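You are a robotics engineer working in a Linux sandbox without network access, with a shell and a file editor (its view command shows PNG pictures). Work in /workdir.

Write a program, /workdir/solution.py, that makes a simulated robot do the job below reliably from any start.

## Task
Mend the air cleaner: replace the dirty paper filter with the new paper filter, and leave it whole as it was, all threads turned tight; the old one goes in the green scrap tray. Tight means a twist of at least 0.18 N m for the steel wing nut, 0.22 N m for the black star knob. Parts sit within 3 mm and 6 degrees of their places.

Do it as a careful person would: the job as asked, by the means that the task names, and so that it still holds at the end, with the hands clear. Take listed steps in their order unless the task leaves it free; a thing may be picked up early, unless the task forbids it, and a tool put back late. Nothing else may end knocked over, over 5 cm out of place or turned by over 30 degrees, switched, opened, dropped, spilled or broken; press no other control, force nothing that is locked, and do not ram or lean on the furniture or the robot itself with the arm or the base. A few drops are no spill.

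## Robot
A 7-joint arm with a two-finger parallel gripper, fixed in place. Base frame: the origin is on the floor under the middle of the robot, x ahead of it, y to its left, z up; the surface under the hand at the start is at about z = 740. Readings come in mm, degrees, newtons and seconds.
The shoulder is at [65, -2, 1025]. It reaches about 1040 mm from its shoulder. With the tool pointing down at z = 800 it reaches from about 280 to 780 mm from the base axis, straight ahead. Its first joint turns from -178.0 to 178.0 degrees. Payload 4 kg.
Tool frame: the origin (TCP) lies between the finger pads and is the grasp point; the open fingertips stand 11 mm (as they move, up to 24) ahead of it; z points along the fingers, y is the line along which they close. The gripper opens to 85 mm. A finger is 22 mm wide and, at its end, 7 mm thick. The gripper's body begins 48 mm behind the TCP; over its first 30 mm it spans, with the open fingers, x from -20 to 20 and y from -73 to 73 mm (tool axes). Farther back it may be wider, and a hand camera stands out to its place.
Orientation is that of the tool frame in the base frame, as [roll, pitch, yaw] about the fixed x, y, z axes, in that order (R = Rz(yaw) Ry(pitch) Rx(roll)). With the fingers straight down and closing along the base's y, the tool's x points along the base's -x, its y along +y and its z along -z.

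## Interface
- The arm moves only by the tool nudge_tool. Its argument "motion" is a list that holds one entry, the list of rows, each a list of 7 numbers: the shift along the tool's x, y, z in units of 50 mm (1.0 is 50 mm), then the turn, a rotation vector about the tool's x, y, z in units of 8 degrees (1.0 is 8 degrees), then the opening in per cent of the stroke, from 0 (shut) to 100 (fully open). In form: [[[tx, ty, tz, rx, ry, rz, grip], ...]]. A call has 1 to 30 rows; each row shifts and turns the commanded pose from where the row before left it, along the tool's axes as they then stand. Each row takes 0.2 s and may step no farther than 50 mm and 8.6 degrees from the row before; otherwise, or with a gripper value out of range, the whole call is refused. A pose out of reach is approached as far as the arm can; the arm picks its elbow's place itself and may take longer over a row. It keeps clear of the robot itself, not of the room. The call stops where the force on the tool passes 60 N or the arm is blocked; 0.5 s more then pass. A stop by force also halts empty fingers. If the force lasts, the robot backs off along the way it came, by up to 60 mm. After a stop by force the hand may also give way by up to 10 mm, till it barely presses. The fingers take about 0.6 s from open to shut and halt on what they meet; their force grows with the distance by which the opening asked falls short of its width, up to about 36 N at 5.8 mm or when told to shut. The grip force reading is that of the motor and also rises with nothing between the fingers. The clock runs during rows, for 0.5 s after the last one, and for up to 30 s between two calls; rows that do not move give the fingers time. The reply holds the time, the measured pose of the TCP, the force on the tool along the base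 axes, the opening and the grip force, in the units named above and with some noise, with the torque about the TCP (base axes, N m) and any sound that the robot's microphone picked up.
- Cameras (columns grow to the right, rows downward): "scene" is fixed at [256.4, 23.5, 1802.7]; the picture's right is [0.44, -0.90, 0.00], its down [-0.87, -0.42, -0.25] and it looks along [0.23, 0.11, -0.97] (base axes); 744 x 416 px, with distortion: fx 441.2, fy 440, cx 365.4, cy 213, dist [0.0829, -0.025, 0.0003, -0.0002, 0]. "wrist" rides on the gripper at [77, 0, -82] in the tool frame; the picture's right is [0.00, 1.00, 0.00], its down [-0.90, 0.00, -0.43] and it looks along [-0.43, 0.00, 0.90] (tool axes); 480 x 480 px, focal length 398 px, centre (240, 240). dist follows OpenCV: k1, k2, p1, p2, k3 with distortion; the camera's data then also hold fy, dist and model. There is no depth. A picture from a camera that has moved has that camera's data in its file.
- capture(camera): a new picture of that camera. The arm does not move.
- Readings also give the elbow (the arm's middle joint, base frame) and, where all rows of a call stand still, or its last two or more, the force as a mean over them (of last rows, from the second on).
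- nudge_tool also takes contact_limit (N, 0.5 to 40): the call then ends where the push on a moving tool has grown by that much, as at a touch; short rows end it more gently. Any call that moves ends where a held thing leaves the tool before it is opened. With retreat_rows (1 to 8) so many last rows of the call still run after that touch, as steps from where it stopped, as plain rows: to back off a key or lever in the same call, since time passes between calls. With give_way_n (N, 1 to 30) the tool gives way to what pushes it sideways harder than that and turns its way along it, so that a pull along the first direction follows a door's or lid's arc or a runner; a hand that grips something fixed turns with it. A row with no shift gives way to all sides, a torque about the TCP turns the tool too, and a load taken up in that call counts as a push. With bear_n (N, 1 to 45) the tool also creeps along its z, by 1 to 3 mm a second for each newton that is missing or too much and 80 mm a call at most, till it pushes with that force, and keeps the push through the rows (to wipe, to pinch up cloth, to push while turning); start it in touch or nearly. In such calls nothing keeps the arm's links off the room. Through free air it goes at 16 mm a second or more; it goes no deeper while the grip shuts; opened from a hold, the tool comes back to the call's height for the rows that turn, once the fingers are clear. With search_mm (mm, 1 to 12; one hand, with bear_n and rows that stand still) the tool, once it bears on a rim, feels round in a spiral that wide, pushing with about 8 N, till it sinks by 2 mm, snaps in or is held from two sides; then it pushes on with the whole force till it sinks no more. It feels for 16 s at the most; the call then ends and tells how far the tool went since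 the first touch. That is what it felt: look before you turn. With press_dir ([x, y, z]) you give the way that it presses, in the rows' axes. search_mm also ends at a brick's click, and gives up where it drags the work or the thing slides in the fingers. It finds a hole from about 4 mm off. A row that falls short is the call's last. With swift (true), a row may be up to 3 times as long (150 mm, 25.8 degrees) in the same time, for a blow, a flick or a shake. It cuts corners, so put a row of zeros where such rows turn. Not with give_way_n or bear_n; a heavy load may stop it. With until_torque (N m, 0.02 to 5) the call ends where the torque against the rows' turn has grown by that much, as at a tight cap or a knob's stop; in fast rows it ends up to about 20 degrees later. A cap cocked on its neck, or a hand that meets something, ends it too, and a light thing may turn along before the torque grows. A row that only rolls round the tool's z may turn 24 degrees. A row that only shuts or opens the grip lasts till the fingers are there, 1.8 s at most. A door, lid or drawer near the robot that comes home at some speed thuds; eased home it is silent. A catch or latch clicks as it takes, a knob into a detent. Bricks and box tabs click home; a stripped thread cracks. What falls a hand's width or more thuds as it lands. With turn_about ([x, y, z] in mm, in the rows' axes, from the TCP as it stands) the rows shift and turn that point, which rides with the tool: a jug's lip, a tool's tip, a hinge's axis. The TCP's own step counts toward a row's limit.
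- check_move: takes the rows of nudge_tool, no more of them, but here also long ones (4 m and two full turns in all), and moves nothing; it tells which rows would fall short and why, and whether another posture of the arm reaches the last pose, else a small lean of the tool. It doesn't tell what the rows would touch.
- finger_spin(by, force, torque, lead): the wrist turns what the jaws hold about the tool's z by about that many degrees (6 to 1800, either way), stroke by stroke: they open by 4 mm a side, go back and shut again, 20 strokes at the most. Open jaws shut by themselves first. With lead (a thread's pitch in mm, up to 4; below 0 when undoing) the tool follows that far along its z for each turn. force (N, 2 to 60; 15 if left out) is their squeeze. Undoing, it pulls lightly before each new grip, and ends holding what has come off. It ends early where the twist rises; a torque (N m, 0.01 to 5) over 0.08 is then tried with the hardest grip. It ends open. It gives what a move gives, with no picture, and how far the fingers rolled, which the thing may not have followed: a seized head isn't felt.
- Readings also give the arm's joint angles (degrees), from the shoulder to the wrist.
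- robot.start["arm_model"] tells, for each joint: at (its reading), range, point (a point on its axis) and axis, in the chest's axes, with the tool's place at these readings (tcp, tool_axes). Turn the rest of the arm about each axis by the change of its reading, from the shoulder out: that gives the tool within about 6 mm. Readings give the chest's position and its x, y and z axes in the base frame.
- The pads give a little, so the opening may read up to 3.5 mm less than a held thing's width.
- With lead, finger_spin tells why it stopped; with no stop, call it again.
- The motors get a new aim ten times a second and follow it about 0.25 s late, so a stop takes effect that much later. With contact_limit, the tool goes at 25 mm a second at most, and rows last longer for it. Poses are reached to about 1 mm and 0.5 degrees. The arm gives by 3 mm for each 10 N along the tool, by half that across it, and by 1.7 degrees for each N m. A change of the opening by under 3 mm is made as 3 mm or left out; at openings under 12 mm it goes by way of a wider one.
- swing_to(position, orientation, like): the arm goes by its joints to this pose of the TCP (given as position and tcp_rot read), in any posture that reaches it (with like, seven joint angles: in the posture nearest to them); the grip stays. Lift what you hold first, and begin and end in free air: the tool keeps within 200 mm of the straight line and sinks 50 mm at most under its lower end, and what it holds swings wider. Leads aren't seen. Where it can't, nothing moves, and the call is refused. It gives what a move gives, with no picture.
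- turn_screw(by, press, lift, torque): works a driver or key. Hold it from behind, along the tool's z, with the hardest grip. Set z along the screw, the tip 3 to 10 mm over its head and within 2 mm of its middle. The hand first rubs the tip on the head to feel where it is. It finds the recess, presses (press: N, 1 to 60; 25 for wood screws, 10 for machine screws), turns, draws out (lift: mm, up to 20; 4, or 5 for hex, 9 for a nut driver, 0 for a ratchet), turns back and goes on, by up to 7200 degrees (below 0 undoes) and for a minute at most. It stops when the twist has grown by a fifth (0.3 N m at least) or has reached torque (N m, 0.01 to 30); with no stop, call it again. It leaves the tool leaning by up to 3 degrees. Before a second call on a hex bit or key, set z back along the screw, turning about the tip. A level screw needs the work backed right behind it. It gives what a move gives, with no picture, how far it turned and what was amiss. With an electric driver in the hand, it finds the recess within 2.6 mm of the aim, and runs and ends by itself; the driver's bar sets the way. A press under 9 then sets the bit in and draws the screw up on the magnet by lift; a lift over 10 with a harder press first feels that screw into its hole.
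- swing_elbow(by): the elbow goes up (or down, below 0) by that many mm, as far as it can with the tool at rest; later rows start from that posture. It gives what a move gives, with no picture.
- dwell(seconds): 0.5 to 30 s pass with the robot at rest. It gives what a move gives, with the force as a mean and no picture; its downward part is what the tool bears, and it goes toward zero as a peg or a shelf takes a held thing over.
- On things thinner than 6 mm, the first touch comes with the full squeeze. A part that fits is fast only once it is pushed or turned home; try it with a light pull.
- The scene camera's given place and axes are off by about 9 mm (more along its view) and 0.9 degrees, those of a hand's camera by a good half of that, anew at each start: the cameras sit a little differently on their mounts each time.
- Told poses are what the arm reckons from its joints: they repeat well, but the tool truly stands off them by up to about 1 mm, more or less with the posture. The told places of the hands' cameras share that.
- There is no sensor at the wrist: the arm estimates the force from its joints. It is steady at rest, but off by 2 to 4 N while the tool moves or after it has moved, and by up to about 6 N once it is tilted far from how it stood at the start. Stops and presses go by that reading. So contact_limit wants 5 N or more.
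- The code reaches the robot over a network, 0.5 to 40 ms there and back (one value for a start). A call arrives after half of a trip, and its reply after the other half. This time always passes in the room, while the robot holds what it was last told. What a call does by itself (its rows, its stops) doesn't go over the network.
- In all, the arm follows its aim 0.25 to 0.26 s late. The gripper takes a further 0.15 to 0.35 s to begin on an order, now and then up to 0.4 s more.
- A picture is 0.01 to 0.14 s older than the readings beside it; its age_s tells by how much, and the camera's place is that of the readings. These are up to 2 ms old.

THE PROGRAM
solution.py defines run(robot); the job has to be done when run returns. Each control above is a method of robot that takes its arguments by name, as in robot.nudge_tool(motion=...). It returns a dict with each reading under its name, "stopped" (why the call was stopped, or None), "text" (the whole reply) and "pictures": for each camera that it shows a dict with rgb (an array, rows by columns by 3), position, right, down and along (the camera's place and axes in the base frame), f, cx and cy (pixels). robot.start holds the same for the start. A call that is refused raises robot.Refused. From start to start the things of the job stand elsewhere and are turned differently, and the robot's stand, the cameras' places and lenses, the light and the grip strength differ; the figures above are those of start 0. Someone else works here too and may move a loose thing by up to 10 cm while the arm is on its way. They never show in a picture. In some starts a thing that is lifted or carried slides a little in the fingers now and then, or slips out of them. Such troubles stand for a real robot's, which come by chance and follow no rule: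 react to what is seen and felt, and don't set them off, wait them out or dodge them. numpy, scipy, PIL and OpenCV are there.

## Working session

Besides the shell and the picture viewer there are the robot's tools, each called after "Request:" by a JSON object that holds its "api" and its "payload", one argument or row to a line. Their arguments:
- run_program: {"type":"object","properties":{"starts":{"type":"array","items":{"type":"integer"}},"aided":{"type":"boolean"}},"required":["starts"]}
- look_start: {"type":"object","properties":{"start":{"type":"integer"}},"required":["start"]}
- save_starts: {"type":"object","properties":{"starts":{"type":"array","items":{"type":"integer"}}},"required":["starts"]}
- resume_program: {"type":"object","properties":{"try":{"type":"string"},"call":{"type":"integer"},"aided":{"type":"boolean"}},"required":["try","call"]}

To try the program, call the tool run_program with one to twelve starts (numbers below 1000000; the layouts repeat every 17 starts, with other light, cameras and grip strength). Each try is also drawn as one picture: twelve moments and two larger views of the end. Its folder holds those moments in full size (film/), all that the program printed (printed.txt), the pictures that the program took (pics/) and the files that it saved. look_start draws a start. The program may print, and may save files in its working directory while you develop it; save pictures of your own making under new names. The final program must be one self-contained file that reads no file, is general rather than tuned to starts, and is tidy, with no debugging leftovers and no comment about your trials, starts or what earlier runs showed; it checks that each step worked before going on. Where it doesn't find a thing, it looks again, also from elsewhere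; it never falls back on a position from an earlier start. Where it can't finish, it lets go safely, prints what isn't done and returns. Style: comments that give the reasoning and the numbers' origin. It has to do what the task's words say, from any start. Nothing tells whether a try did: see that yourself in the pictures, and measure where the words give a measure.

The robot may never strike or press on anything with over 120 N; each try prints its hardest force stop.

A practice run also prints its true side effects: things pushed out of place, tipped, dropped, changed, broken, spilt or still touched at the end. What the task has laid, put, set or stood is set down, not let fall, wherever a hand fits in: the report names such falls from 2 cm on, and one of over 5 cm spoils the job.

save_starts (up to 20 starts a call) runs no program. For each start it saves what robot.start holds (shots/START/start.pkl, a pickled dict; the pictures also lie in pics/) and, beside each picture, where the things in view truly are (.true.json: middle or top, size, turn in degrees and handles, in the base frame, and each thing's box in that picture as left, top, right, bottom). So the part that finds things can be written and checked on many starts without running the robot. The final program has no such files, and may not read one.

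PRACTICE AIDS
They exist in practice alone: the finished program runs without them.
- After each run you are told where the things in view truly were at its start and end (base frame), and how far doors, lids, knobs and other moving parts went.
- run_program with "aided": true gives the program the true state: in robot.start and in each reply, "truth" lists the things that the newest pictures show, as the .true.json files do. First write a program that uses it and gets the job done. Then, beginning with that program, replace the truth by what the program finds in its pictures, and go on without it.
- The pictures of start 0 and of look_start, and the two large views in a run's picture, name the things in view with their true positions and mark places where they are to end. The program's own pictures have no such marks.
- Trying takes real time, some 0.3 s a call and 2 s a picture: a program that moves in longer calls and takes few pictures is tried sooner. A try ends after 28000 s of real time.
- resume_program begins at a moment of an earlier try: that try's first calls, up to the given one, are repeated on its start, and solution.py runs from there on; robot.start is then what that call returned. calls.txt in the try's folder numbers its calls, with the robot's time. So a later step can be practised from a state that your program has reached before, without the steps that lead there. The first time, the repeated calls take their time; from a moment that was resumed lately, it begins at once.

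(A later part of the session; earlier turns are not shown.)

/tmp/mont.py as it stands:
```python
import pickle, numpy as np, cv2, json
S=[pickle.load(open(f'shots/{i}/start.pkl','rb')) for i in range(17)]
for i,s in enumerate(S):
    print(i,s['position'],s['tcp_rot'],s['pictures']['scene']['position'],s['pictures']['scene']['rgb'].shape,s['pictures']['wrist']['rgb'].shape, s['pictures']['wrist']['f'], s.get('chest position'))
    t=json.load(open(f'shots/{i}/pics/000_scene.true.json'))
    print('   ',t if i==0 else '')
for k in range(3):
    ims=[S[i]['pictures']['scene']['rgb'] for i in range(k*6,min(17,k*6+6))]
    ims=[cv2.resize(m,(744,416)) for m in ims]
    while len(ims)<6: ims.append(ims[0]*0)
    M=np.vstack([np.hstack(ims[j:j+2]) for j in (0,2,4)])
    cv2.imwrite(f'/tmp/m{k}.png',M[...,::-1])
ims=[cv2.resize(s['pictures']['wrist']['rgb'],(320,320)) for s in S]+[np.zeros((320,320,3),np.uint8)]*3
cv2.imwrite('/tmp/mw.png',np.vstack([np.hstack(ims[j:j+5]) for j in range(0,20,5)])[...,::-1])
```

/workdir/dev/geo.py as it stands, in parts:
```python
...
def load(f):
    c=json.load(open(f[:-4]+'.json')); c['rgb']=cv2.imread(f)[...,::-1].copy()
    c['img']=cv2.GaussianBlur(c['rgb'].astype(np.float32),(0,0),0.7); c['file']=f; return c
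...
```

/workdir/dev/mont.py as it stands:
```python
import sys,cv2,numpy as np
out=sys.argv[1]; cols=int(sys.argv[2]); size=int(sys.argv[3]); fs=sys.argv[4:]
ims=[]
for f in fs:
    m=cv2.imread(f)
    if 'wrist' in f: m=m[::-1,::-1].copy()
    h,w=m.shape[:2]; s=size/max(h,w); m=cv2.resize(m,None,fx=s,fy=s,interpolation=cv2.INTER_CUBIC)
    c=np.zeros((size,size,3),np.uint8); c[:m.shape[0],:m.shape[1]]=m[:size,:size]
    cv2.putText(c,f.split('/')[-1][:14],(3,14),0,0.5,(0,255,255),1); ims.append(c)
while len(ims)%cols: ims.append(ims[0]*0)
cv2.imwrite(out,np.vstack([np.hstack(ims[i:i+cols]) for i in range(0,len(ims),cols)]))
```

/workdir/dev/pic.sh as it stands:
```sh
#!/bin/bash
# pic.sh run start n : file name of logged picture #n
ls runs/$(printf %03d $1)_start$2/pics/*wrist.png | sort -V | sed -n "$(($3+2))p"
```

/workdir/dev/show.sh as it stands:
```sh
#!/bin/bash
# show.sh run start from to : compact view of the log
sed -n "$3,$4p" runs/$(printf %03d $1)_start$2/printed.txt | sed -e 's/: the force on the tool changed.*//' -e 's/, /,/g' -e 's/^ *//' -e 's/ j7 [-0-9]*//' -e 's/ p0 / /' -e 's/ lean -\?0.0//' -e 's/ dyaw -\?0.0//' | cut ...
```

```bash
cd /workdir && dev/show.sh 18 0 745 800; echo ...; dev/show.sh 18 0 872 905; echo ...;  dev/show.sh 18 0 970 1000; echo ...; dev/show.sh 18 0 1060 1095
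```

```text
> sink [620.0,80.1,765.8] t=657
. [619.7,80.1,765.7] y-173.4 e [-0.3,-0.0,-0.1] -0.1 F [-0.9,0.5,1.2] Tz 0.12 w 48.4 0.0  n8 co=6.0 
< sink True
#98 find NUT [620.4,80.0,739.5] yaw 2256.6 dtool [0.43,0.14,-0.0] dyaw 0.1 S 0.84 T [620.0,80.0] z740.0 y-81.0 t0
> close_on wing nut  t=660
. [619.6,80.1,765.9] y-173.4 e [-0.4,-0.0,0.1] -0.1 F [-1.0,0.5,1.3] Tz 0.12 w 36.9 35.3  n1 
< close_on True
> inspect t=661
< inspect [0.11,-0.31,-0.22,-0.09,0.85,0.0]
#99 inspected
. [619.8,80.4,958.9] y-173.4 e [-0.2,0.3,-0.6] -0.1 F [0.7,1.3,2.0] Tz 0.04 w 36.9 36.3 H[1.1,0.5,17.9] t0 y-81.0 n8 
. [550.6,210.0,958.9] y-1.8 e [0.2,-0.0,-0.6] 0.1 F [1.1,0.9,0.1] Tz -0.11 w 36.9 35.8 H[-0.4,0.0,17.9] t0 y91.0 n22 
> inspect t=669
< inspect [-0.74,0.26,0.75,-1.2,0.84,0.0]
#100 inspected
> slide 126.5 t=669
. [550.7,210.0,959.2] y-1.8 e [0.3,-0.0,-0.3] -0.0 F [1.0,0.9,0.2] Tz -0.12 w 36.9 35.7 H[-0.3,0.0,18.2] t0 y91.0 n1 
. [550.1,210.0,892.5] y-1.8 e [-0.3,-0.0,0.1] -0.0 F [-0.5,0.9,2.7] Tz 0.16 w 36.9 36.0 H[0.1,-0.0,18.5] t0 y91.0 n45 co=6.0 
< slide True
> inspect t=680
< inspect [-0.45,0.38,0.95,0.78,0.77,0.0]
#101 inspected
. [550.1,210.0,892.5] y-1.8 e [-0.3,-0.0,1.2] -0.0 F [-2.7,-0.3,5.8] Tz 0.15 w 36.9 35.7 H[0.1,-0.0,18.5] t0 y91.0 n1 
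. [550.0,210.1,891.4] y-311.8 e [-0.4,0.1,0.1] 0.1 F [-2.4,-0.1,4.6] Tz 0.03 w 36.9 35.6 H[0.1,-0.1,18.4] t0 y141.0 n39 
. [550.0,210.1,891.4] y-311.8 e [-0.4,0.1,-0.0] 0.1 F [-2.5,-0.3,4.8] Tz 0.02 w 36.9 35.7 H[0.1,-0.1,18.4] t0 y141.0 n1 
> is_caught t=690
. [550.0,210.1,891.4] y-311.8 e [-0.4,0.1,-2.5] -0.0 F [-1.9,0.6,-1.9] Tz 0.01 w 36.9 35.8 H[0.0,-0.1,18.4] t0 y141.0 n2 
. [550.0,210.1,891.4] y-311.8 e [-0.4,0.1,-0.0] -0.0 F [-2.1,1.5,2.2] Tz 0.01 w 36.9 35.1 H[0.1,-0.1,18.4] t0 y141.0 n1 
< is_caught True
. [550.7,209.7,890.7] y-311.8 e [0.3,-0.3,-0.7] -0.0 F [-0.1,0.9,1.7] Tz -0.14 w 47.6 0.1 H[0.2,0.7,17.7] t0 y141.0 n1 
> regrip wing nut  -91.8 t=693
. [550.3,209.9,890.9] y-41.7 e [-0.1,-0.1,-0.5] 0.2 F [0.7,0.4,1.4] Tz 0.02 w 47.6 0.1  n21 
#102 find NUT [549.7,210.1,864.7] yaw 2118.2 dtool [0.02,0.13,0.33] dyaw -0.1 S 0.65 T [550.0,210.0] z865.0 y141.0 t0
. [550.2,210.3,890.7] y-41.8 e [0.6,0.3,-0.3] 0.3 F [0.6,0.6,1.6] Tz 0.1 w 47.6 0.1  n1 
> close_on wing nut  14.3 t=698
. [549.7,210.1,890.7] y-41.8 e [0.1,0.1,-0.3] -0.1 F [-0.8,0.5,3.4] Tz 0.05 w 16.1 35.9  n1 
< close_on True
> tighten -296.8 t=700
. [549.6,209.7,889.7] y-296.8 e [-0.0,-0.3,-1.3] 0.1 F [0.8,1.8,-0.3] Tz 0.04 w 16.1 36.1 H[-0.4,-0.2,17.7] t0 y-114.0 n32 un=0.3 
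< tighten False
. [549.6,209.8,890.7] y-296.8 e [-0.0,-0.2,-0.3] 0.1 F [-0.3,0.8,1.7] Tz -0.14 w 48.1 0.0 H[-0.3,-0.2,18.7] t0 y-114.0 n1 
> regrip wing nut  -91.8 t=710
. [549.7,210.3,890.9] y-116.8 e [0.1,0.3,-0.1] 0.2 F [-1.0,0.5,0.5] Tz 0.06 w 48.1 0.1  n14 
#103 find NUT [549.8,209.6,863.3] yaw 1864.8 dtool [-0.32,0.38,0.37] dyaw 1.6 S 0.66 T [550.0,210.0] z864.0 y-114.0 t0
. [549.7,210.0,888.6] y-115.2 e [0.1,-0.0,-1.0] -0.1 F [0.6,0.7,0.6] Tz 0.16 w 48.1 0.1  n1 
> close_on wing nut  14.3 t=714
. [549.8,210.1,889.3] y-115.2 e [0.2,0.1,-0.3] -0.1 F [0.4,0.9,0.6] Tz 0.21 w 16.4 35.5  n1 
< close_on True
> tighten -296.8 t=715
. [549.8,209.9,888.9] y-296.8 e [0.2,-0.1,-0.7] 0.1 F [1.3,1.6,-0.6] Tz 0.26 w 16.1 36.1 H[-0.1,-0.2,16.9] t0 y65.0 n23 un=0.3 
< tighten False
. [549.7,209.8,889.4] y-296.8 e [0.1,-0.2,-0.2] 0.1 F [0.3,0.6,1.7] Tz -0.11 w 48.1 0.2 H[-0.3,-0.2,17.4] t0 y65.0 n1 
> regrip wing nut  -91.8 t=723
. [549.5,209.8,889.1] y-116.8 e [-0.1,-0.2,-0.5] 0.3 F [-0.2,1.2,0.9] Tz -0.06 w 48.1 0.0  n14 
#104 find NUT [550.1,210.5,863.5] yaw 1682.2 dtool [0.67,0.25,-0.55] dyaw -1.0 S 0.66 T [550.0,210.0] z864.0 y65.0 t0
> close_on wing nut  14.3 t=726
...
. [549.8,210.0,885.6] y-116.1 e [0.2,-0.0,-0.7] -0.2 F [0.0,1.0,2.4] Tz -0.14 w 48.4 0.0  n1 
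> close_on wing nut  14.3 t=820
. [549.7,209.9,885.5] y-116.1 e [0.1,-0.1,-0.8] -0.2 F [0.7,1.5,-0.1] Tz -0.15 w 16.1 35.5  n1 
< close_on True
> tighten -296.8 t=822
. [549.9,209.8,885.4] y-153.0 e [0.0,0.0,0.0] 0.0 F [-1.2,0.0,1.0] Tz -0.06 w 16.1 35.4 H[0.2,-0.1,18.4] t0 y-150.0 n23 un=0.3 STOP in row 6: the torque grew by the amount asked; the commanded p
. [549.9,209.8,885.4] y-156.0 e [0.0,0.0,0.0] 0.4 F [-1.0,-0.9,2.6] Tz 0.06 w 16.1 35.6 H[0.2,-0.1,18.4] t0 y-153.0 n1 
. [549.9,209.8,885.4] y-159.0 e [0.0,0.0,0.0] 0.3 F [-0.4,-0.1,2.9] Tz -0.11 w 16.1 35.6 H[0.2,-0.1,18.4] t0 y-156.0 n1 
. [549.9,209.8,885.4] y-162.0 e [0.0,0.0,0.0] 0.5 F [-0.2,0.7,3.7] Tz 0.0 w 16.1 35.4 H[0.2,-0.1,18.4] t0 y-159.0 n1 
. [549.7,209.7,885.8] y-296.8 e [-0.2,-0.1,0.4] 0.5 F [0.2,-1.0,4.9] Tz 0.14 w 14.8 35.5 H[-0.4,-0.1,18.8] t0 y87.0 n17 un=0.3 
< tighten False
. [549.5,209.8,884.5] y-296.8 e [-0.4,0.0,-0.9] 0.5 F [0.7,0.0,2.1] Tz 0.13 w 47.6 0.0 H[-0.4,-0.4,17.5] t0 y87.0 n1 
> regrip wing nut  -91.8 t=833
. [549.6,209.7,884.4] y-116.8 e [-0.3,-0.1,-1.0] 0.3 F [0.5,0.9,0.8] Tz -0.12 w 47.6 0.0  n14 
#112 find NUT [550.2,210.8,859.8] yaw 264.7 dtool [0.98,0.23,0.52] dyaw 21.5 S 0.75 T [550.0,210.0] z859.0 y87.0 t0
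. [549.7,210.1,885.2] y-95.3 e [0.1,0.1,-0.9] 0.2 F [-0.2,1.1,1.2] Tz 0.1 w 47.6 0.1  n3 
> close_on wing nut  14.3 t=838
. [549.7,210.2,885.4] y-95.3 e [0.1,0.2,-0.7] 0.1 F [-0.2,1.3,1.0] Tz 0.09 w 16.1 36.1  n1 
< close_on True
> tighten -296.8 t=839
. [550.0,210.2,886.2] y-135.5 e [0.0,0.0,0.0] 0.0 F [1.2,0.3,0.7] Tz -0.01 w 14.8 36.0 H[-0.1,0.1,19.2] t0 y69.0 n26 un=0.3 STOP in row 6: the torque grew by the amount asked; the commanded p
. [549.9,210.1,886.3] y-138.5 e [-0.1,-0.1,0.1] 0.9 F [0.3,0.2,0.9] Tz 0.48 w 14.8 35.4 H[0.0,0.1,19.3] t0 y69.0 n1 
. [549.9,210.1,886.3] y-141.5 e [-0.1,-0.1,0.1] 1.2 F [-0.2,0.3,2.2] Tz 0.38 w 14.8 36.1 H[0.0,0.1,19.3] t0 y67.0 n1 
. [549.9,210.1,886.3] y-144.5 e [-0.1,-0.1,0.1] 1.3 F [-0.2,1.4,1.0] Tz 0.69 w 14.8 35.9 H[0.0,0.1,19.3] t0 y64.0 n1 
. [549.9,210.1,886.3] y-147.5 e [-0.1,-0.1,0.1] 1.3 F [0.1,0.4,1.0] Tz 0.63 w 15.1 35.8 H[0.0,0.1,19.3] t0 y62.0 n1 
< tighten True
. [549.9,210.1,886.3] y-147.5 e [-0.1,-0.1,0.1] 0.2 F [-0.2,0.4,0.3] Tz 0.1 w 48.1 0.1 H[-0.0,0.2,19.3] t0 y62.0 n1 
> look_at_stack wing nut t=845
. [549.4,209.9,932.4] y-147.5 e [-0.2,-0.2,0.3] 0.2 F [0.5,1.6,1.0] Tz 0.02 w 48.1 0.0  n2 
#113 find NUT [549.8,210.2,858.0] yaw 59.0 dtool [0.24,-0.03,0.49] dyaw 59.0 S 0.76 T [550.0,210.0] z859.0 y62.0 t0
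> persist <bound method Job.install of <<run_path>.Job object at 0x7f312d5bda90>> cover t=846
> install cover t=846
> put_on cover t=846
> pick cover t=846
...
#124 inspected
. [419.9,279.6,959.6] y-143.0 e [-0.6,-0.6,0.1] 0.0 F [0.1,1.8,1.3] Tz -0.07 w 29.6 35.5 H[0.2,-0.2,17.6] t0 y-143.0 n8 
. [549.7,210.0,959.1] y-1.8 e [-0.1,-0.1,-0.4] 0.1 F [-0.1,1.0,1.0] Tz 0.05 w 29.6 35.9 H[-1.3,-0.0,18.1] t0 y-1.0 n18 
> inspect t=901
< inspect [-1.15,0.45,-0.15,-0.83,0.86,1.0]
#125 inspected
> slide 158.9 t=901
. [548.6,209.9,959.4] y-1.8 e [-0.0,-0.2,-0.1] -0.0 F [-0.2,0.8,1.1] Tz 0.06 w 29.6 35.7 H[-0.4,0.1,17.4] t0 y-2.0 n1 
. [549.0,209.8,927.7] y-1.8 e [0.4,-0.3,1.1] -0.0 F [-0.9,-0.9,3.6] Tz -0.06 w 29.6 36.0 H[-1.0,0.2,17.7] t0 y-2.0 n22 co=6.0 
< slide True
> inspect t=907
< inspect [-0.06,0.34,-0.03,-0.54,0.88,1.0]
#126 inspected
. [549.0,209.8,927.7] y-1.8 e [0.4,-0.3,1.2] -0.0 F [-0.9,-0.8,3.7] Tz -0.05 w 29.6 36.5 H[-1.0,0.2,17.7] t0 y-2.0 n1 
. [549.2,209.6,926.7] y-311.8 e [0.6,-0.5,0.2] -0.0 F [2.0,-0.5,2.8] Tz 0.07 w 29.1 37.1 H[-0.8,-0.3,17.7] t0 y48.0 n39 
. [549.2,209.6,926.7] y-311.8 e [0.6,-0.5,-0.0] -0.1 F [1.9,-1.3,1.5] Tz 0.16 w 29.1 36.0 H[-0.8,-0.3,17.7] t0 y48.0 n1 
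> is_caught t=917
. [549.2,209.6,926.7] y-311.8 e [0.6,-0.5,-2.5] -0.1 F [2.9,-1.3,-1.5] Tz 0.16 w 29.1 36.0 H[-0.8,-0.3,17.7] t0 y48.0 n2 
. [549.2,209.6,926.7] y-311.8 e [0.6,-0.5,-0.0] -0.1 F [2.2,-1.6,1.8] Tz 0.16 w 29.1 35.6 H[-0.8,-0.3,17.7] t0 y48.0 n1 
< is_caught True
. [548.7,210.3,926.6] y-311.8 e [0.1,0.2,-0.1] -0.1 F [0.2,1.0,1.0] Tz 0.05 w 45.5 0.2 H[-0.6,-1.1,17.6] t0 y48.0 n1 
> regrip star knob  -31.8 t=920
. [548.2,209.9,926.8] y-11.5 e [-0.4,-0.2,0.1] 0.2 F [0.4,0.4,1.1] Tz -0.08 w 45.5 0.1  n24 
#127 find KNOB [549.8,210.0,898.8] yaw 1965.6 dtool [-0.2,0.05,-0.21] dyaw -2.9 S 0.97 T [550.0,210.0] z899.0 y48.0 t0
. [549.4,210.5,927.0] y-14.4 e [-0.2,0.5,0.2] 0.1 F [0.0,0.8,0.8] Tz 0.1 w 45.5 0.1  n1 
> close_on star knob  29.4 t=926
. [549.7,210.1,927.0] y-14.4 e [0.1,0.1,0.2] 0.1 F [-1.1,1.0,0.9] Tz 0.22 w 29.6 36.1  n1 
< close_on True
> tighten -296.8 t=928
. [549.7,210.0,926.1] y-296.8 e [0.1,0.0,-0.7] -0.0 F [2.4,2.1,2.6] Tz -0.07 w 29.1 35.9 H[-0.1,-0.3,18.1] t0 y123.0 n36 un=0.3 
< tighten False
...
. [549.6,209.6,922.6] y-59.6 p-0 e [0.0,-0.4,-0.3] 0.0 F [-0.6,1.4,0.4] Tz 0.04 w 45.5 0.1  n19 
#133 find KNOB [549.6,210.3,894.7] yaw 480.3 dtool [0.19,0.17,-0.23] dyaw -0.1 S 0.97 T [550.0,210.0] z895.0 y3.0 t0
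> close_on star knob  29.4 t=1022
. [549.7,209.9,923.4] y-59.6 p-0 e [0.1,-0.1,0.5] 0.2 F [0.4,1.0,0.7] Tz 0.01 w 29.6 34.9  n1 
< close_on True
> tighten -296.8 t=1023
. [549.7,209.9,922.9] y-296.8 p-0 e [0.1,-0.1,0.0] 0.2 F [-0.5,0.6,2.1] Tz 0.1 w 29.6 35.4 H[-0.4,-0.2,18.9] t0 y123.0 n30 un=0.3 
< tighten False
. [549.7,209.9,922.9] y-296.8 p-0 e [0.1,-0.1,0.0] 0.2 F [-0.5,1.0,2.0] Tz 0.11 w 45.5 0.0 H[-0.4,-0.2,18.9] t0 y123.0 n1 
> regrip star knob  -31.8 t=1031
. [549.9,209.6,923.4] y-56.8 p-0 e [0.3,-0.4,0.5] -0.1 F [1.2,0.6,0.9] Tz -0.01 w 45.5 0.1  n19 
#134 find KNOB [549.6,210.6,894.5] yaw 240.6 dtool [0.5,0.33,-0.27] dyaw -2.6 S 0.99 T [550.0,210.0] z894.0 y123.0 t0
> close_on star knob  29.4 t=1036
. [549.9,209.6,923.4] y-56.8 p-0 e [0.3,-0.4,0.5] 0.1 F [-0.2,-0.4,0.9] Tz 0.04 w 29.1 35.8  n1 
< close_on True
> tighten -296.8 t=1037
. [549.4,209.9,923.0] y-192.3 p-0 e [0.0,0.0,0.0] 0.0 F [0.6,2.9,1.7] Tz -0.49 w 29.1 35.7 H[0.5,-0.2,19.0] t0 y-12.0 n30 un=0.3 STOP in row 18: the torque grew by the amount asked; the commanded 
. [549.4,209.9,923.0] y-195.3 p-0 e [0.0,0.0,0.0] 1.9 F [0.7,1.1,2.1] Tz 0.54 w 29.1 35.6 H[0.5,-0.2,19.0] t0 y-13.0 n1 
. [549.4,209.9,923.0] y-198.3 p-0 e [0.0,0.0,0.0] 2.0 F [-1.1,-1.0,3.2] Tz 0.57 w 29.6 35.8 H[0.5,-0.2,19.0] t0 y-16.0 n1 
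. [549.4,209.9,923.0] y-201.3 p-0 e [0.0,0.0,0.0] 2.1 F [-1.2,0.0,2.0] Tz 0.67 w 29.6 36.0 H[0.5,-0.3,19.0] t0 y-19.0 n1 
< tighten True
. [549.4,209.9,922.9] y-201.3 p-0 e [0.0,0.0,-0.1] 1.1 F [-0.6,0.6,1.3] Tz -0.05 w 45.5 0.1 H[0.5,-0.3,18.9] t0 y-19.0 n1 
> look_at_stack star knob t=1044
. [549.8,210.1,957.0] y-201.3 e [0.2,0.1,0.5] 1.1 F [-0.6,0.5,0.5] Tz 0.11 w 45.5 0.0  n1 
#135 find KNOB [550.0,209.9,893.9] yaw 38.8 dtool [0.43,-0.05,-0.42] dyaw 11.2 S 0.96 T [550.0,210.0] z894.0 y-19.0 t0
. [549.8,210.0,959.4] y-201.3 e [0.2,-0.0,-0.1] 1.1 F [-0.5,-0.3,0.3] Tz 0.02 w 45.5 0.0  n1 
. [572.9,121.3,1139.8] y-166.7 p-25 e [0.6,-0.4,0.3] 1.3 F [0.0,-0.5,0.7] Tz 0.09 w 45.5 0.1  n6 
DONE

END 1047.6
```

```bash
cd /workdir && python -c "
import pickle
L=pickle.load(open('runs/018_start0/log.pkl','rb'))
for t in L['pics'][-1]['truth']: print(t)
print(L['pics'][-1].keys())
for t in L['pics'][2]['truth']: print(t)
"; tail -3 runs/018_start0/calls.txt | cut -c1-300
```

```text
{'name': 'new paper filter', 'centre': [550.0, 210.0, 818.0], 'size': [58.0, 58.0, 56.0], 'yaw': 150.0, 'tilt': 0, 'foot_top_z': [790.0, 846.0]}
{'name': 'red filter cover', 'centre': [551.0, 210.0, 842.0], 'size': [72.0, 72.0, 104.0], 'yaw': -94.0, 'tilt': 0, 'foot_top_z': [790.0, 894.0]}
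{'name': 'black star knob', 'centre': [550.0, 210.0, 904.0], 'size': [34.0, 29.0, 20.0], 'yaw': -19.0, 'tilt': 0, 'foot_top_z': [894.0, 914.0]}
{'name': 'dirty paper filter', 'centre': [435.0, -12.0, 772.0], 'size': [58.0, 58.0, 56.0], 'yaw': -114.0, 'tilt': 0, 'foot_top_z': [744.0, 800.0]}
{'name': 'scrap', 'top': [435.0, -13.0, 744.0], 'size': [124.0, 114.0], 'yaw': -80.0}
{'name': 'air cleaner leaflet', 'centre': [857.0, 192.0, 873.0], 'size': [420.0, 193.0, 265.0], 'yaw': -89.0, 'tilt': 0, 'foot_top_z': [740.0, 1005.0]}
{'name': 'green scrap tray', 'centre': [435.0, -13.0, 757.0], 'size': [130.0, 120.0, 35.0], 'yaw': -80.0, 'tilt': 0, 'foot_top_z': [740.0, 775.0]}
dict_keys(['stopped', 'clock', 'position', 'tcp_rot', 'contact_force', 'wrist_torque', 'gripper_width', 'gripper_force', 'joint angles', 'elbow', "joints allow a turn about the tool's z of", 'chest position', 'chest axes', 'truth', 'taken', 'cam', 'mount', 'margin', 'grasp'])
{'name': 'new paper filter', 'centre': [392.0, 158.0, 768.0], 'size': [58.0, 58.0, 56.0], 'yaw': 170.0, 'tilt': 0, 'foot_top_z': [740.0, 796.0]}
{'name': 'red filter cover', 'centre': [550.0, 210.0, 842.0], 'size': [72.0, 72.0, 104.0], 'yaw': -90.0, 'tilt': 0, 'foot_top_z': [790.0, 894.0]}
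{'name': 'black star knob', 'centre': [550.0, 210.0, 904.0], 'size': [34.0, 29.0, 20.0], 'yaw': -90.0, 'tilt': 0, 'foot_top_z': [894.0, 914.0]}
{'name': 'scrap', 'top': [435.0, -13.0, 744.0], 'size': [124.0, 114.0], 'yaw': -80.0}
618 1045.9 s nudge_tool
619 1047.6 s nudge_tool
620 1047.6 s capture
```

View /workdir/runs/018_start0/film.png

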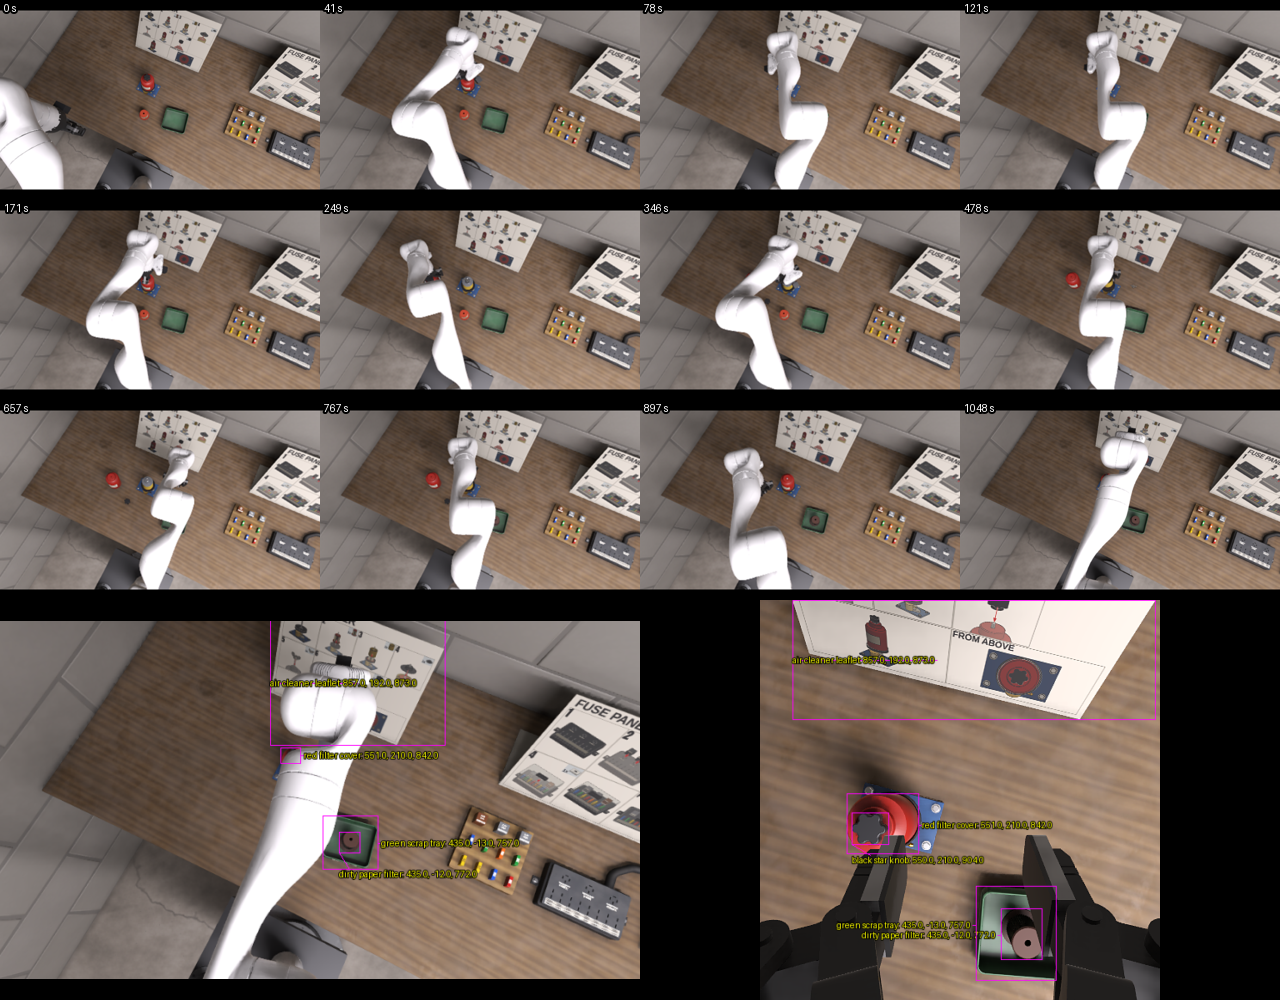

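```bash
cd /workdir && for s in 0 3; do echo "=== $s"; a=$(grep -n "> remove foam" runs/018_start$s/printed.txt | head -1 | cut -d: -f1); dev/show.sh 18 $s $a $((a+42)) | grep -v "^> inspect\|choose_hand"; a=$(grep -n "> install foam" runs/018_start$s/printed.txt | head -1 | cut -d: -f1); echo ...; dev/show.sh 18 $s $a $((a+50)) | grep -v "^> inspect\|choose_hand"; done
```

```text
=== 0
> remove foam sleeve t=462
> take_off foam sleeve t=462
. [319.8,249.3,797.7] y-136.1 e [0.4,-0.1,0.2] 0.0 F [-0.1,1.0,0.4] Tz 0.02 w 76.4 0.0  n1 
> look_at_stack foam sleeve t=463
. [319.0,249.3,959.7] y-136.1 e [-0.4,-0.1,0.2] 0.0 F [-0.1,1.1,1.1] Tz 0.23 w 76.4 0.0  n7 
. [549.7,209.5,959.8] y-156.8 e [0.1,-0.5,0.3] 0.1 F [0.0,0.9,0.3] Tz -0.14 w 76.4 0.1  n6 
. [549.9,209.9,933.0] y-156.8 e [0.3,-0.1,0.9] 0.1 F [0.2,1.4,0.8] Tz 0.13 w 76.4 0.0  n1 
#60 find FOAM [549.4,209.8,793.5] yaw 0.0 dtool [-0.21,0.1,-0.0] S 0.88 T [550.0,210.0] z794.0 y-90.0 t0
. [549.4,209.7,876.1] y-156.8 e [-0.2,-0.3,-0.4] 0.1 F [-0.9,1.5,1.0] Tz 0.02 w 76.4 0.0  n2 
> sink [549.6,210.0,856.0] t=468
. [549.7,209.7,855.5] y-156.8 e [0.1,-0.3,-0.5] 0.1 F [-0.2,1.1,1.7] Tz 0.16 w 76.4 0.0  n7 co=6.0 
< sink True
#61 refine FOAM [549.5,209.7,793.5] yaw -0.0 dtool [-0.26,0.24,-0.0] S 0.93 T [550.0,210.0] z794.0 y-90.0 t0
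> close_on foam sleeve  t=470
. [549.6,210.0,856.4] y-156.8 e [0.0,0.0,0.4] 0.1 F [0.2,0.5,1.5] Tz 0.08 w 57.7 14.1  n1 
< close_on True
< inspect [-0.08,0.33,-0.2,-0.02,0.89,0.0]
#62 inspected
> slide 168.6 t=471
. [549.6,210.0,856.4] y-156.8 e [-0.2,-0.1,0.4] 0.1 F [0.1,0.5,1.7] Tz 0.08 w 57.7 14.1 H[0.4,0.2,36.4] t0 y-90.0 n1 
. [549.6,210.0,970.8] y-156.8 e [-0.2,-0.1,-0.2] 0.1 F [-0.1,1.1,1.0] Tz 0.07 w 57.7 13.7 H[0.4,0.2,36.8] t0 y-90.0 n77 co=6.0 
< slide True
< inspect [-0.04,-0.23,-0.33,0.0,0.93,0.0]
#63 inspected
> park t=489
> set_down [610.0,-30.0,739.5] -183.1 t=489
. [549.7,210.0,977.0] y-156.8 e [-0.1,-0.1,-0.0] 0.1 F [-0.6,1.6,0.0] Tz -0.07 w 57.7 13.1 H[0.2,0.1,37.0] t0 y-90.0 n1 
. [610.1,-29.9,977.5] y-183.1 e [-0.1,0.2,0.5] 0.0 F [0.4,0.7,0.8] Tz 0.16 w 57.7 13.2 H[-0.2,0.1,36.5] t0 y-116.0 n10 
< inspect [-0.35,-0.09,-0.03,0.19,0.9,0.0]
#64 inspected
. [609.9,-30.1,817.6] y-183.1 e [-0.3,-0.0,0.2] 0.0 F [0.0,0.1,1.1] Tz 0.08 w 57.7 13.5 H[-0.0,-0.2,36.6] t0 y-116.0 n7 
< inspect [-0.34,-0.63,-0.11,0.15,0.92,0.0]
#65 inspected
. [610.4,-30.1,802.2] y-183.1 e [0.2,-0.0,0.3] 0.0 F [-0.7,0.7,3.1] Tz 0.08 w 57.7 13.9 H[-0.5,-0.1,36.2] t0 y-116.0 n16 co=6.0 
. [610.3,-30.0,802.2] y-183.1 e [0.1,0.1,-0.0] 0.0 F [-0.2,0.8,1.8] Tz 0.06 w 57.7 13.6 H[-0.4,0.0,36.2] t0 y-116.0 n1 
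. [610.3,-30.0,802.2] y-183.1 e [0.1,0.1,-0.0] 0.0 F [-0.5,0.9,1.3] Tz 0.06 w 75.9 0.1 H[-0.4,0.0,36.2] t0 y-116.0 n1 
. [609.8,-29.8,836.0] y-183.1 e [-0.4,0.3,0.5] 0.0 F [-0.9,2.0,0.7] Tz 0.14 w 75.9 0.1  n3 
...
> install foam sleeve t=583
> put_on foam sleeve t=583
> pick foam sleeve t=583
. [549.3,210.1,931.3] y-156.8 e [-0.3,0.1,-0.8] -0.0 F [-0.1,1.0,1.2] Tz -0.11 w 76.4 0.0  n1 
. [549.3,209.9,958.7] y-156.8 e [-0.3,-0.1,-0.8] -0.0 F [0.3,0.1,0.4] Tz -0.06 w 76.4 0.0  n2 
. [610.3,-30.2,959.5] y-176.3 e [0.5,-0.4,0.0] 0.0 F [0.9,1.5,0.8] Tz 0.08 w 76.4 0.1  n7 
> locate foam sleeve  t=587
#82 find FOAM [609.5,-30.3,739.5] yaw -26.3 dtool [-0.33,0.52,-0.0] S 0.74 T [610.0,-30.0] z740.0 y-116.0 t0
. [609.4,-30.6,835.8] y-176.3 e [-0.1,-0.3,0.3] 0.1 F [-0.8,1.1,0.3] Tz -0.07 w 76.4 0.1  n4 
> locate foam sleeve  t=589
#83 find FOAM [609.8,-30.2,739.5] yaw -26.3 dtool [0.31,-0.12,0.0] S 0.88 T [610.0,-30.0] z740.0 y-116.0 t0
. [609.8,-29.9,822.5] y-176.3 e [0.0,0.3,0.0] 0.1 F [0.3,1.0,1.0] Tz 0.13 w 76.4 0.1  n1 
> sink [609.8,-30.2,802.0] t=590
. [609.7,-30.0,801.7] y-176.3 e [-0.1,0.2,-0.3] 0.1 F [-0.2,2.0,1.1] Tz -0.11 w 76.4 0.0  n7 co=6.0 
< sink True
#84 find FOAM [609.7,-30.0,739.5] yaw -26.3 dtool [-0.1,-0.21,-0.0] S 0.96 T [610.0,-30.0] z740.0 y-116.0 t0
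> close_on foam sleeve  t=592
. [609.7,-30.1,802.1] y-176.3 e [-0.1,0.1,0.1] 0.1 F [-0.1,2.0,1.5] Tz -0.11 w 54.9 1.7  n1 
< close_on True
< inspect [-3.64,0.13,3.0,-1.65,0.74,0.0]
#85 inspected
. [610.5,-29.9,977.2] y-176.3 e [0.7,0.3,0.5] 0.1 F [-0.6,0.1,1.5] Tz 0.05 w 54.9 1.3 H[0.6,0.2,36.2] t0 y-116.0 n7 
. [549.3,210.9,977.0] y-156.8 e [-0.2,0.9,0.3] 0.2 F [-0.4,1.1,2.1] Tz -0.13 w 54.9 1.1 H[0.7,0.2,36.0] t0 y-97.0 n10 
< inspect [-1.06,0.22,0.93,-1.87,0.74,0.0]
#86 inspected
. [549.4,210.2,974.2] y-156.8 e [-0.1,0.2,-0.5] 0.2 F [0.6,0.9,2.2] Tz -0.12 w 54.9 0.9 H[0.9,-0.4,36.2] t0 y-97.0 n1 
> slide 52.5 t=598
. [549.5,210.3,974.6] y-156.8 e [-0.0,0.3,-0.1] 0.2 F [0.6,1.0,2.2] Tz -0.12 w 54.9 0.9 H[1.7,0.1,36.6] t0 y-97.0 n1 
. [549.7,210.2,855.0] y-156.8 e [0.2,0.2,0.4] 0.2 F [-0.4,1.1,3.5] Tz -0.11 w 58.0 15.2 H[0.2,0.4,35.0] t2 y-96.0 n81 co=6.0 
< slide True
< inspect [3.15,0.13,-4.07,0.55,0.7,0.0]
#87 inspected
. [549.7,210.2,855.0] y-156.8 e [0.2,0.2,0.0] 0.2 F [-0.3,1.1,3.5] Tz -0.12 w 58.0 15.0 H[0.2,0.4,35.0] t1 y-96.0 n1 
. [549.6,210.1,854.6] y-156.8 e [0.1,0.1,-0.4] 0.2 F [-0.2,1.1,3.2] Tz -0.07 w 76.4 0.0 H[0.3,0.3,34.6] t0 y-97.0 n1 
> look_at_stack foam sleeve t=620
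. [549.8,210.8,931.9] y-156.8 e [0.2,0.8,-0.2] 0.2 F [0.8,0.5,0.3] Tz -0.06 w 76.4 0.0  n2 
#88 find FOAM [549.3,210.2,793.1] yaw 0.0 dtool [-0.24,-0.26,0.41] S 0.90 T [550.0,210.0] z794.0 y-97.0 t0
> persist <bound method Job.install of <<run_path>.Job object at 0x7f312d5bda90>> retainer t=621
> install retainer t=621
> put_on retainer t=621
> pick retainer t=621
. [549.9,210.6,931.2] y-156.8 e [0.3,0.6,-0.9] 0.2 F [0.6,0.7,0.1] Tz -0.08 w 46.3 0.0  n1 
. [549.4,210.4,958.8] y-156.8 e [-0.2,0.4,-0.7] 0.2 F [-0.3,0.9,0.2] Tz -0.22 w 46.3 0.1  n2 
. [319.8,249.6,958.7] y-129.3 e [0.1,0.2,-0.8] 0.0 F [0.8,0.5,1.0] Tz -0.09 w 46.3 0.0  n6 
=== 3
> remove foam sleeve t=470
> take_off foam sleeve t=470
. [500.1,10.3,798.3] y-178.7 e [0.2,0.3,0.5] -0.0 F [2.2,-1.8,-0.2] Tz -0.14 w 76.3 0.0  n1 
> look_at_stack foam sleeve t=472
. [499.8,10.2,960.2] y-178.7 e [-0.1,0.2,0.4] -0.0 F [0.7,0.6,-0.7] Tz -0.02 w 76.3 0.1  n7 
. [549.8,159.8,960.0] y-161.9 e [0.2,-0.2,0.2] -0.2 F [-0.2,0.0,-1.0] Tz 0.07 w 76.3 0.0  n4 
. [549.9,160.4,932.9] y-161.9 e [0.3,0.4,0.5] -0.2 F [0.3,-0.8,-0.7] Tz 0.08 w 76.3 0.3  n1 
#60 find FOAM [549.0,159.9,793.2] yaw 0.0 dtool [-0.56,-0.13,0.64] S 0.82 T [550.0,160.0] z794.0 y-90.0 t0
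. [549.6,159.9,877.1] y-161.9 e [-0.0,-0.1,0.3] -0.2 F [0.6,0.8,0.5] Tz 0.26 w 76.3 0.1  n2 
> sink [549.6,160.0,856.3] t=478
. [549.7,160.4,856.2] y-161.9 e [0.1,0.4,-0.1] -0.2 F [0.5,-0.7,0.6] Tz 0.3 w 76.3 0.1  n7 co=6.0 
< sink True
#61 refine FOAM [549.4,159.7,793.8] yaw 0.0 dtool [-0.28,0.17,0.0] S 0.92 T [550.0,160.0] z794.0 y-90.0 t0
> close_on foam sleeve  t=480
. [549.6,160.4,856.1] y-161.9 e [-0.0,0.4,-0.2] -0.2 F [0.3,-0.6,0.6] Tz 0.31 w 56.9 11.6  n1 
< close_on True
< inspect [0.14,0.13,0.01,0.23,0.88,0.0]
#62 inspected
> slide 168.6 t=481
. [549.6,160.4,856.1] y-161.9 e [-0.2,0.3,-0.2] -0.2 F [0.3,-0.6,0.7] Tz 0.32 w 56.9 12.4 H[0.4,0.5,36.1] t0 y-90.0 n1 
. [549.8,159.7,970.8] y-161.9 e [-0.0,-0.4,0.1] -0.2 F [2.5,-0.6,-1.5] Tz -0.06 w 55.9 10.0 H[0.3,-0.2,35.8] t0 y-87.0 n77 co=6.0 
< slide True
< inspect [-0.24,-0.54,-0.25,0.0,0.85,0.0]
#63 inspected
> park t=499
> set_down [450.0,380.0,739.8] -135.7 t=499
. [549.8,159.4,976.9] y-161.9 e [-0.0,-0.7,0.2] -0.2 F [1.6,-1.2,-2.0] Tz -0.05 w 55.9 10.5 H[0.4,-0.5,35.9] t0 y-87.0 n1 
. [450.0,380.7,977.0] y-135.7 e [-0.2,0.5,0.3] 0.0 F [-0.5,1.3,-0.6] Tz 0.14 w 55.9 10.3 H[0.1,-0.3,36.0] t0 y-61.0 n10 
< inspect [-0.53,-0.65,-0.37,0.25,0.83,0.0]
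#64 inspected
. [450.2,380.6,816.4] y-135.7 e [0.0,0.4,-0.7] 0.0 F [0.8,-0.5,0.1] Tz 0.12 w 55.9 10.5 H[0.1,-0.3,36.4] t0 y-61.0 n7 
< inspect [-0.36,-0.47,-0.49,0.17,0.87,0.0]
#65 inspected
. [450.3,380.3,801.6] y-135.7 e [0.1,0.1,-0.0] 0.0 F [0.2,-0.1,0.8] Tz 0.19 w 55.9 10.3 H[0.2,-0.6,35.6] t0 y-61.0 n16 co=6.0 
. [450.3,380.4,801.6] y-135.7 e [0.1,0.2,-0.0] 0.0 F [0.4,0.2,0.9] Tz 0.2 w 55.9 9.9 H[0.1,-0.6,35.6] t0 y-61.0 n1 
. [450.3,380.4,801.6] y-135.7 e [0.1,0.2,-0.0] 0.0 F [0.3,0.0,0.2] Tz 0.2 w 75.6 0.2 H[0.1,-0.6,35.6] t0 y-61.0 n1 
. [449.8,379.2,835.6] y-135.7 e [-0.4,-1.0,-0.2] 0.0 F [1.8,-0.9,0.1] Tz 0.01 w 75.6 0.0  n3 
...
> install foam sleeve t=597
> put_on foam sleeve t=597
> pick foam sleeve t=597
. [549.9,159.9,933.0] y-161.9 e [0.3,-0.1,0.6] -0.0 F [-0.1,0.9,-0.9] Tz 0.01 w 75.6 0.1  n1 
. [549.6,159.4,959.9] y-161.9 e [0.0,-0.6,0.1] -0.0 F [1.1,0.9,-0.3] Tz -0.15 w 75.6 0.1  n2 
. [450.0,380.9,959.6] y-138.8 e [0.1,0.4,-0.2] -0.3 F [1.0,-0.3,0.2] Tz 0.06 w 75.6 0.1  n7 
> locate foam sleeve  t=601
#82 find FOAM [449.7,381.0,739.8] yaw 26.2 dtool [0.24,-0.5,-0.0] S 0.76 T [450.0,381.0] z740.0 y-61.0 t0
. [449.3,381.0,835.4] y-138.8 e [-0.4,-0.0,-0.4] -0.3 F [0.5,0.0,-0.3] Tz 0.06 w 75.6 0.0  n4 
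> locate foam sleeve  t=602
#83 find FOAM [449.8,380.5,739.8] yaw 26.2 dtool [-0.31,0.51,0.0] S 0.84 T [450.0,381.0] z740.0 y-61.0 t0
. [450.3,380.6,822.8] y-138.8 e [0.5,0.2,0.0] -0.3 F [-0.1,-0.4,-0.8] Tz 0.19 w 75.6 0.1  n1 
> sink [449.8,380.5,802.3] t=603
. [450.0,380.5,801.7] y-138.8 e [0.2,0.1,-0.6] -0.3 F [0.0,-0.3,-1.0] Tz 0.33 w 75.6 0.1  n7 co=6.0 
< sink True
#84 find FOAM [449.7,380.3,739.8] yaw 26.2 dtool [-0.17,0.02,-0.0] S 0.92 T [450.0,381.0] z740.0 y-61.0 t0
> close_on foam sleeve  t=605
. [450.1,380.6,802.1] y-138.8 e [0.3,0.2,-0.2] -0.3 F [0.1,-0.3,-0.2] Tz 0.34 w 53.5 2.3  n1 
< close_on True
< inspect [-4.71,0.07,3.3,-2.09,0.77,0.0]
#85 inspected
. [449.6,380.9,977.4] y-138.8 e [-0.2,0.5,0.7] -0.2 F [0.6,-0.5,-1.3] Tz -0.11 w 53.5 2.0 H[0.4,0.2,37.4] t0 y-62.0 n7 
. [550.1,159.7,976.8] y-161.9 e [0.0,-0.4,0.1] -0.0 F [-0.5,-1.6,0.2] Tz 0.04 w 53.5 1.2 H[1.2,0.1,38.8] t0 y-85.0 n10 
< inspect [1.38,-0.05,2.3,-0.9,0.64,1.0]
#86 inspected
. [549.0,159.7,976.7] y-161.9 e [0.2,0.0,-0.3] 0.1 F [-0.2,-1.7,0.1] Tz 0.07 w 53.5 0.8 H[0.3,-0.3,39.7] t0 y-85.0 n1 
> slide 52.5 t=612
. [549.0,159.7,976.6] y-161.9 e [0.2,0.0,-0.4] 0.1 F [-0.2,-1.7,-0.1] Tz 0.09 w 53.3 1.7 H[0.3,-0.3,39.6] t0 y-85.0 n1 
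. [548.3,159.4,915.8] y-161.8 e [0.0,0.0,0.0] 0.0 F [2.0,-0.4,1.0] Tz 0.08 w 53.3 0.1 H[-1.0,-0.0,60.8] t11 y-89.0 n81 co=6.0 STOP in row 12: the held thing left the tool; the commanded pose is
SLIP [('yellow foam sleeve',[547.0,159.0,855.0],[823.0,887.0],11)]
> retrieve foam sleeve t=622
. [548.3,159.3,915.7] y-161.8 e [0.0,-0.1,-0.1] 0.0 F [2.1,-0.4,1.1] Tz 0.09 w 76.1 0.1  n1 
. [548.0,159.3,1010.8] y-161.8 e [-0.3,-0.1,1.0] -0.0 F [0.2,0.8,0.0] Tz -0.13 w 76.1 0.2  n3 
. [548.3,159.2,1010.4] y-161.8 e [0.0,-0.2,0.6] 0.0 F [0.3,0.7,0.2] Tz -0.13 w 76.1 0.1  n1 
. [572.7,121.4,1139.8] y-166.6 p-25 e [0.5,-0.2,0.0] 0.0 F [0.5,-2.5,0.3] Tz 0.24 w 76.1 0.0  n4 
. [549.6,-200.5,1139.6] y-202.2 p-25 e [-0.1,-0.4,-0.1] 0.2 F [0.1,-0.7,0.4] Tz 0.07 w 76.1 0.1  n9 
. [420.6,406.8,1139.2] y-131.6 p-25 e [-0.2,0.4,-0.6] 0.2 F [0.4,0.0,0.8] Tz 0.15 w 76.1 0.0  n16 
> spot  foam sleeve  t=632
#88 find FOAM [524.2,163.4,739.8] yaw 0.0 dtool [-71.27,-49.37,-32.61] S 0.62 T [547.0,159.0] z823.0 y-89.0 t11
#89 find FOAM [588.1,-213.7,739.8] yaw 0.0 dtool [0.0,0.0,0.0] S 0.00 
#90 find FOAM [445.2,439.2,739.8] yaw 0.0 dtool [0.0,0.0,0.0] S 0.00 T [547.0,159.0] z823.0 y-89.0 t11
> install foam sleeve t=632
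> put_on foam sleeve t=632
> pick foam sleeve t=632
. [420.7,406.7,1139.6] y-131.6 p-25 e [-0.1,0.3,-0.2] 0.2 F [-0.1,-0.1,0.8] Tz 0.12 w 76.1 0.2  n1 
```

```bash
cd /workdir && python dev/mont.py pics/m_foam.png 3 480 $(dev/pic.sh 18 0 62) $(dev/pic.sh 18 0 64) $(dev/pic.sh 18 0 84) $(dev/pic.sh 18 0 85) $(dev/pic.sh 18 0 86) $(dev/pic.sh 18 0 87)
```

```text
(no output)
```

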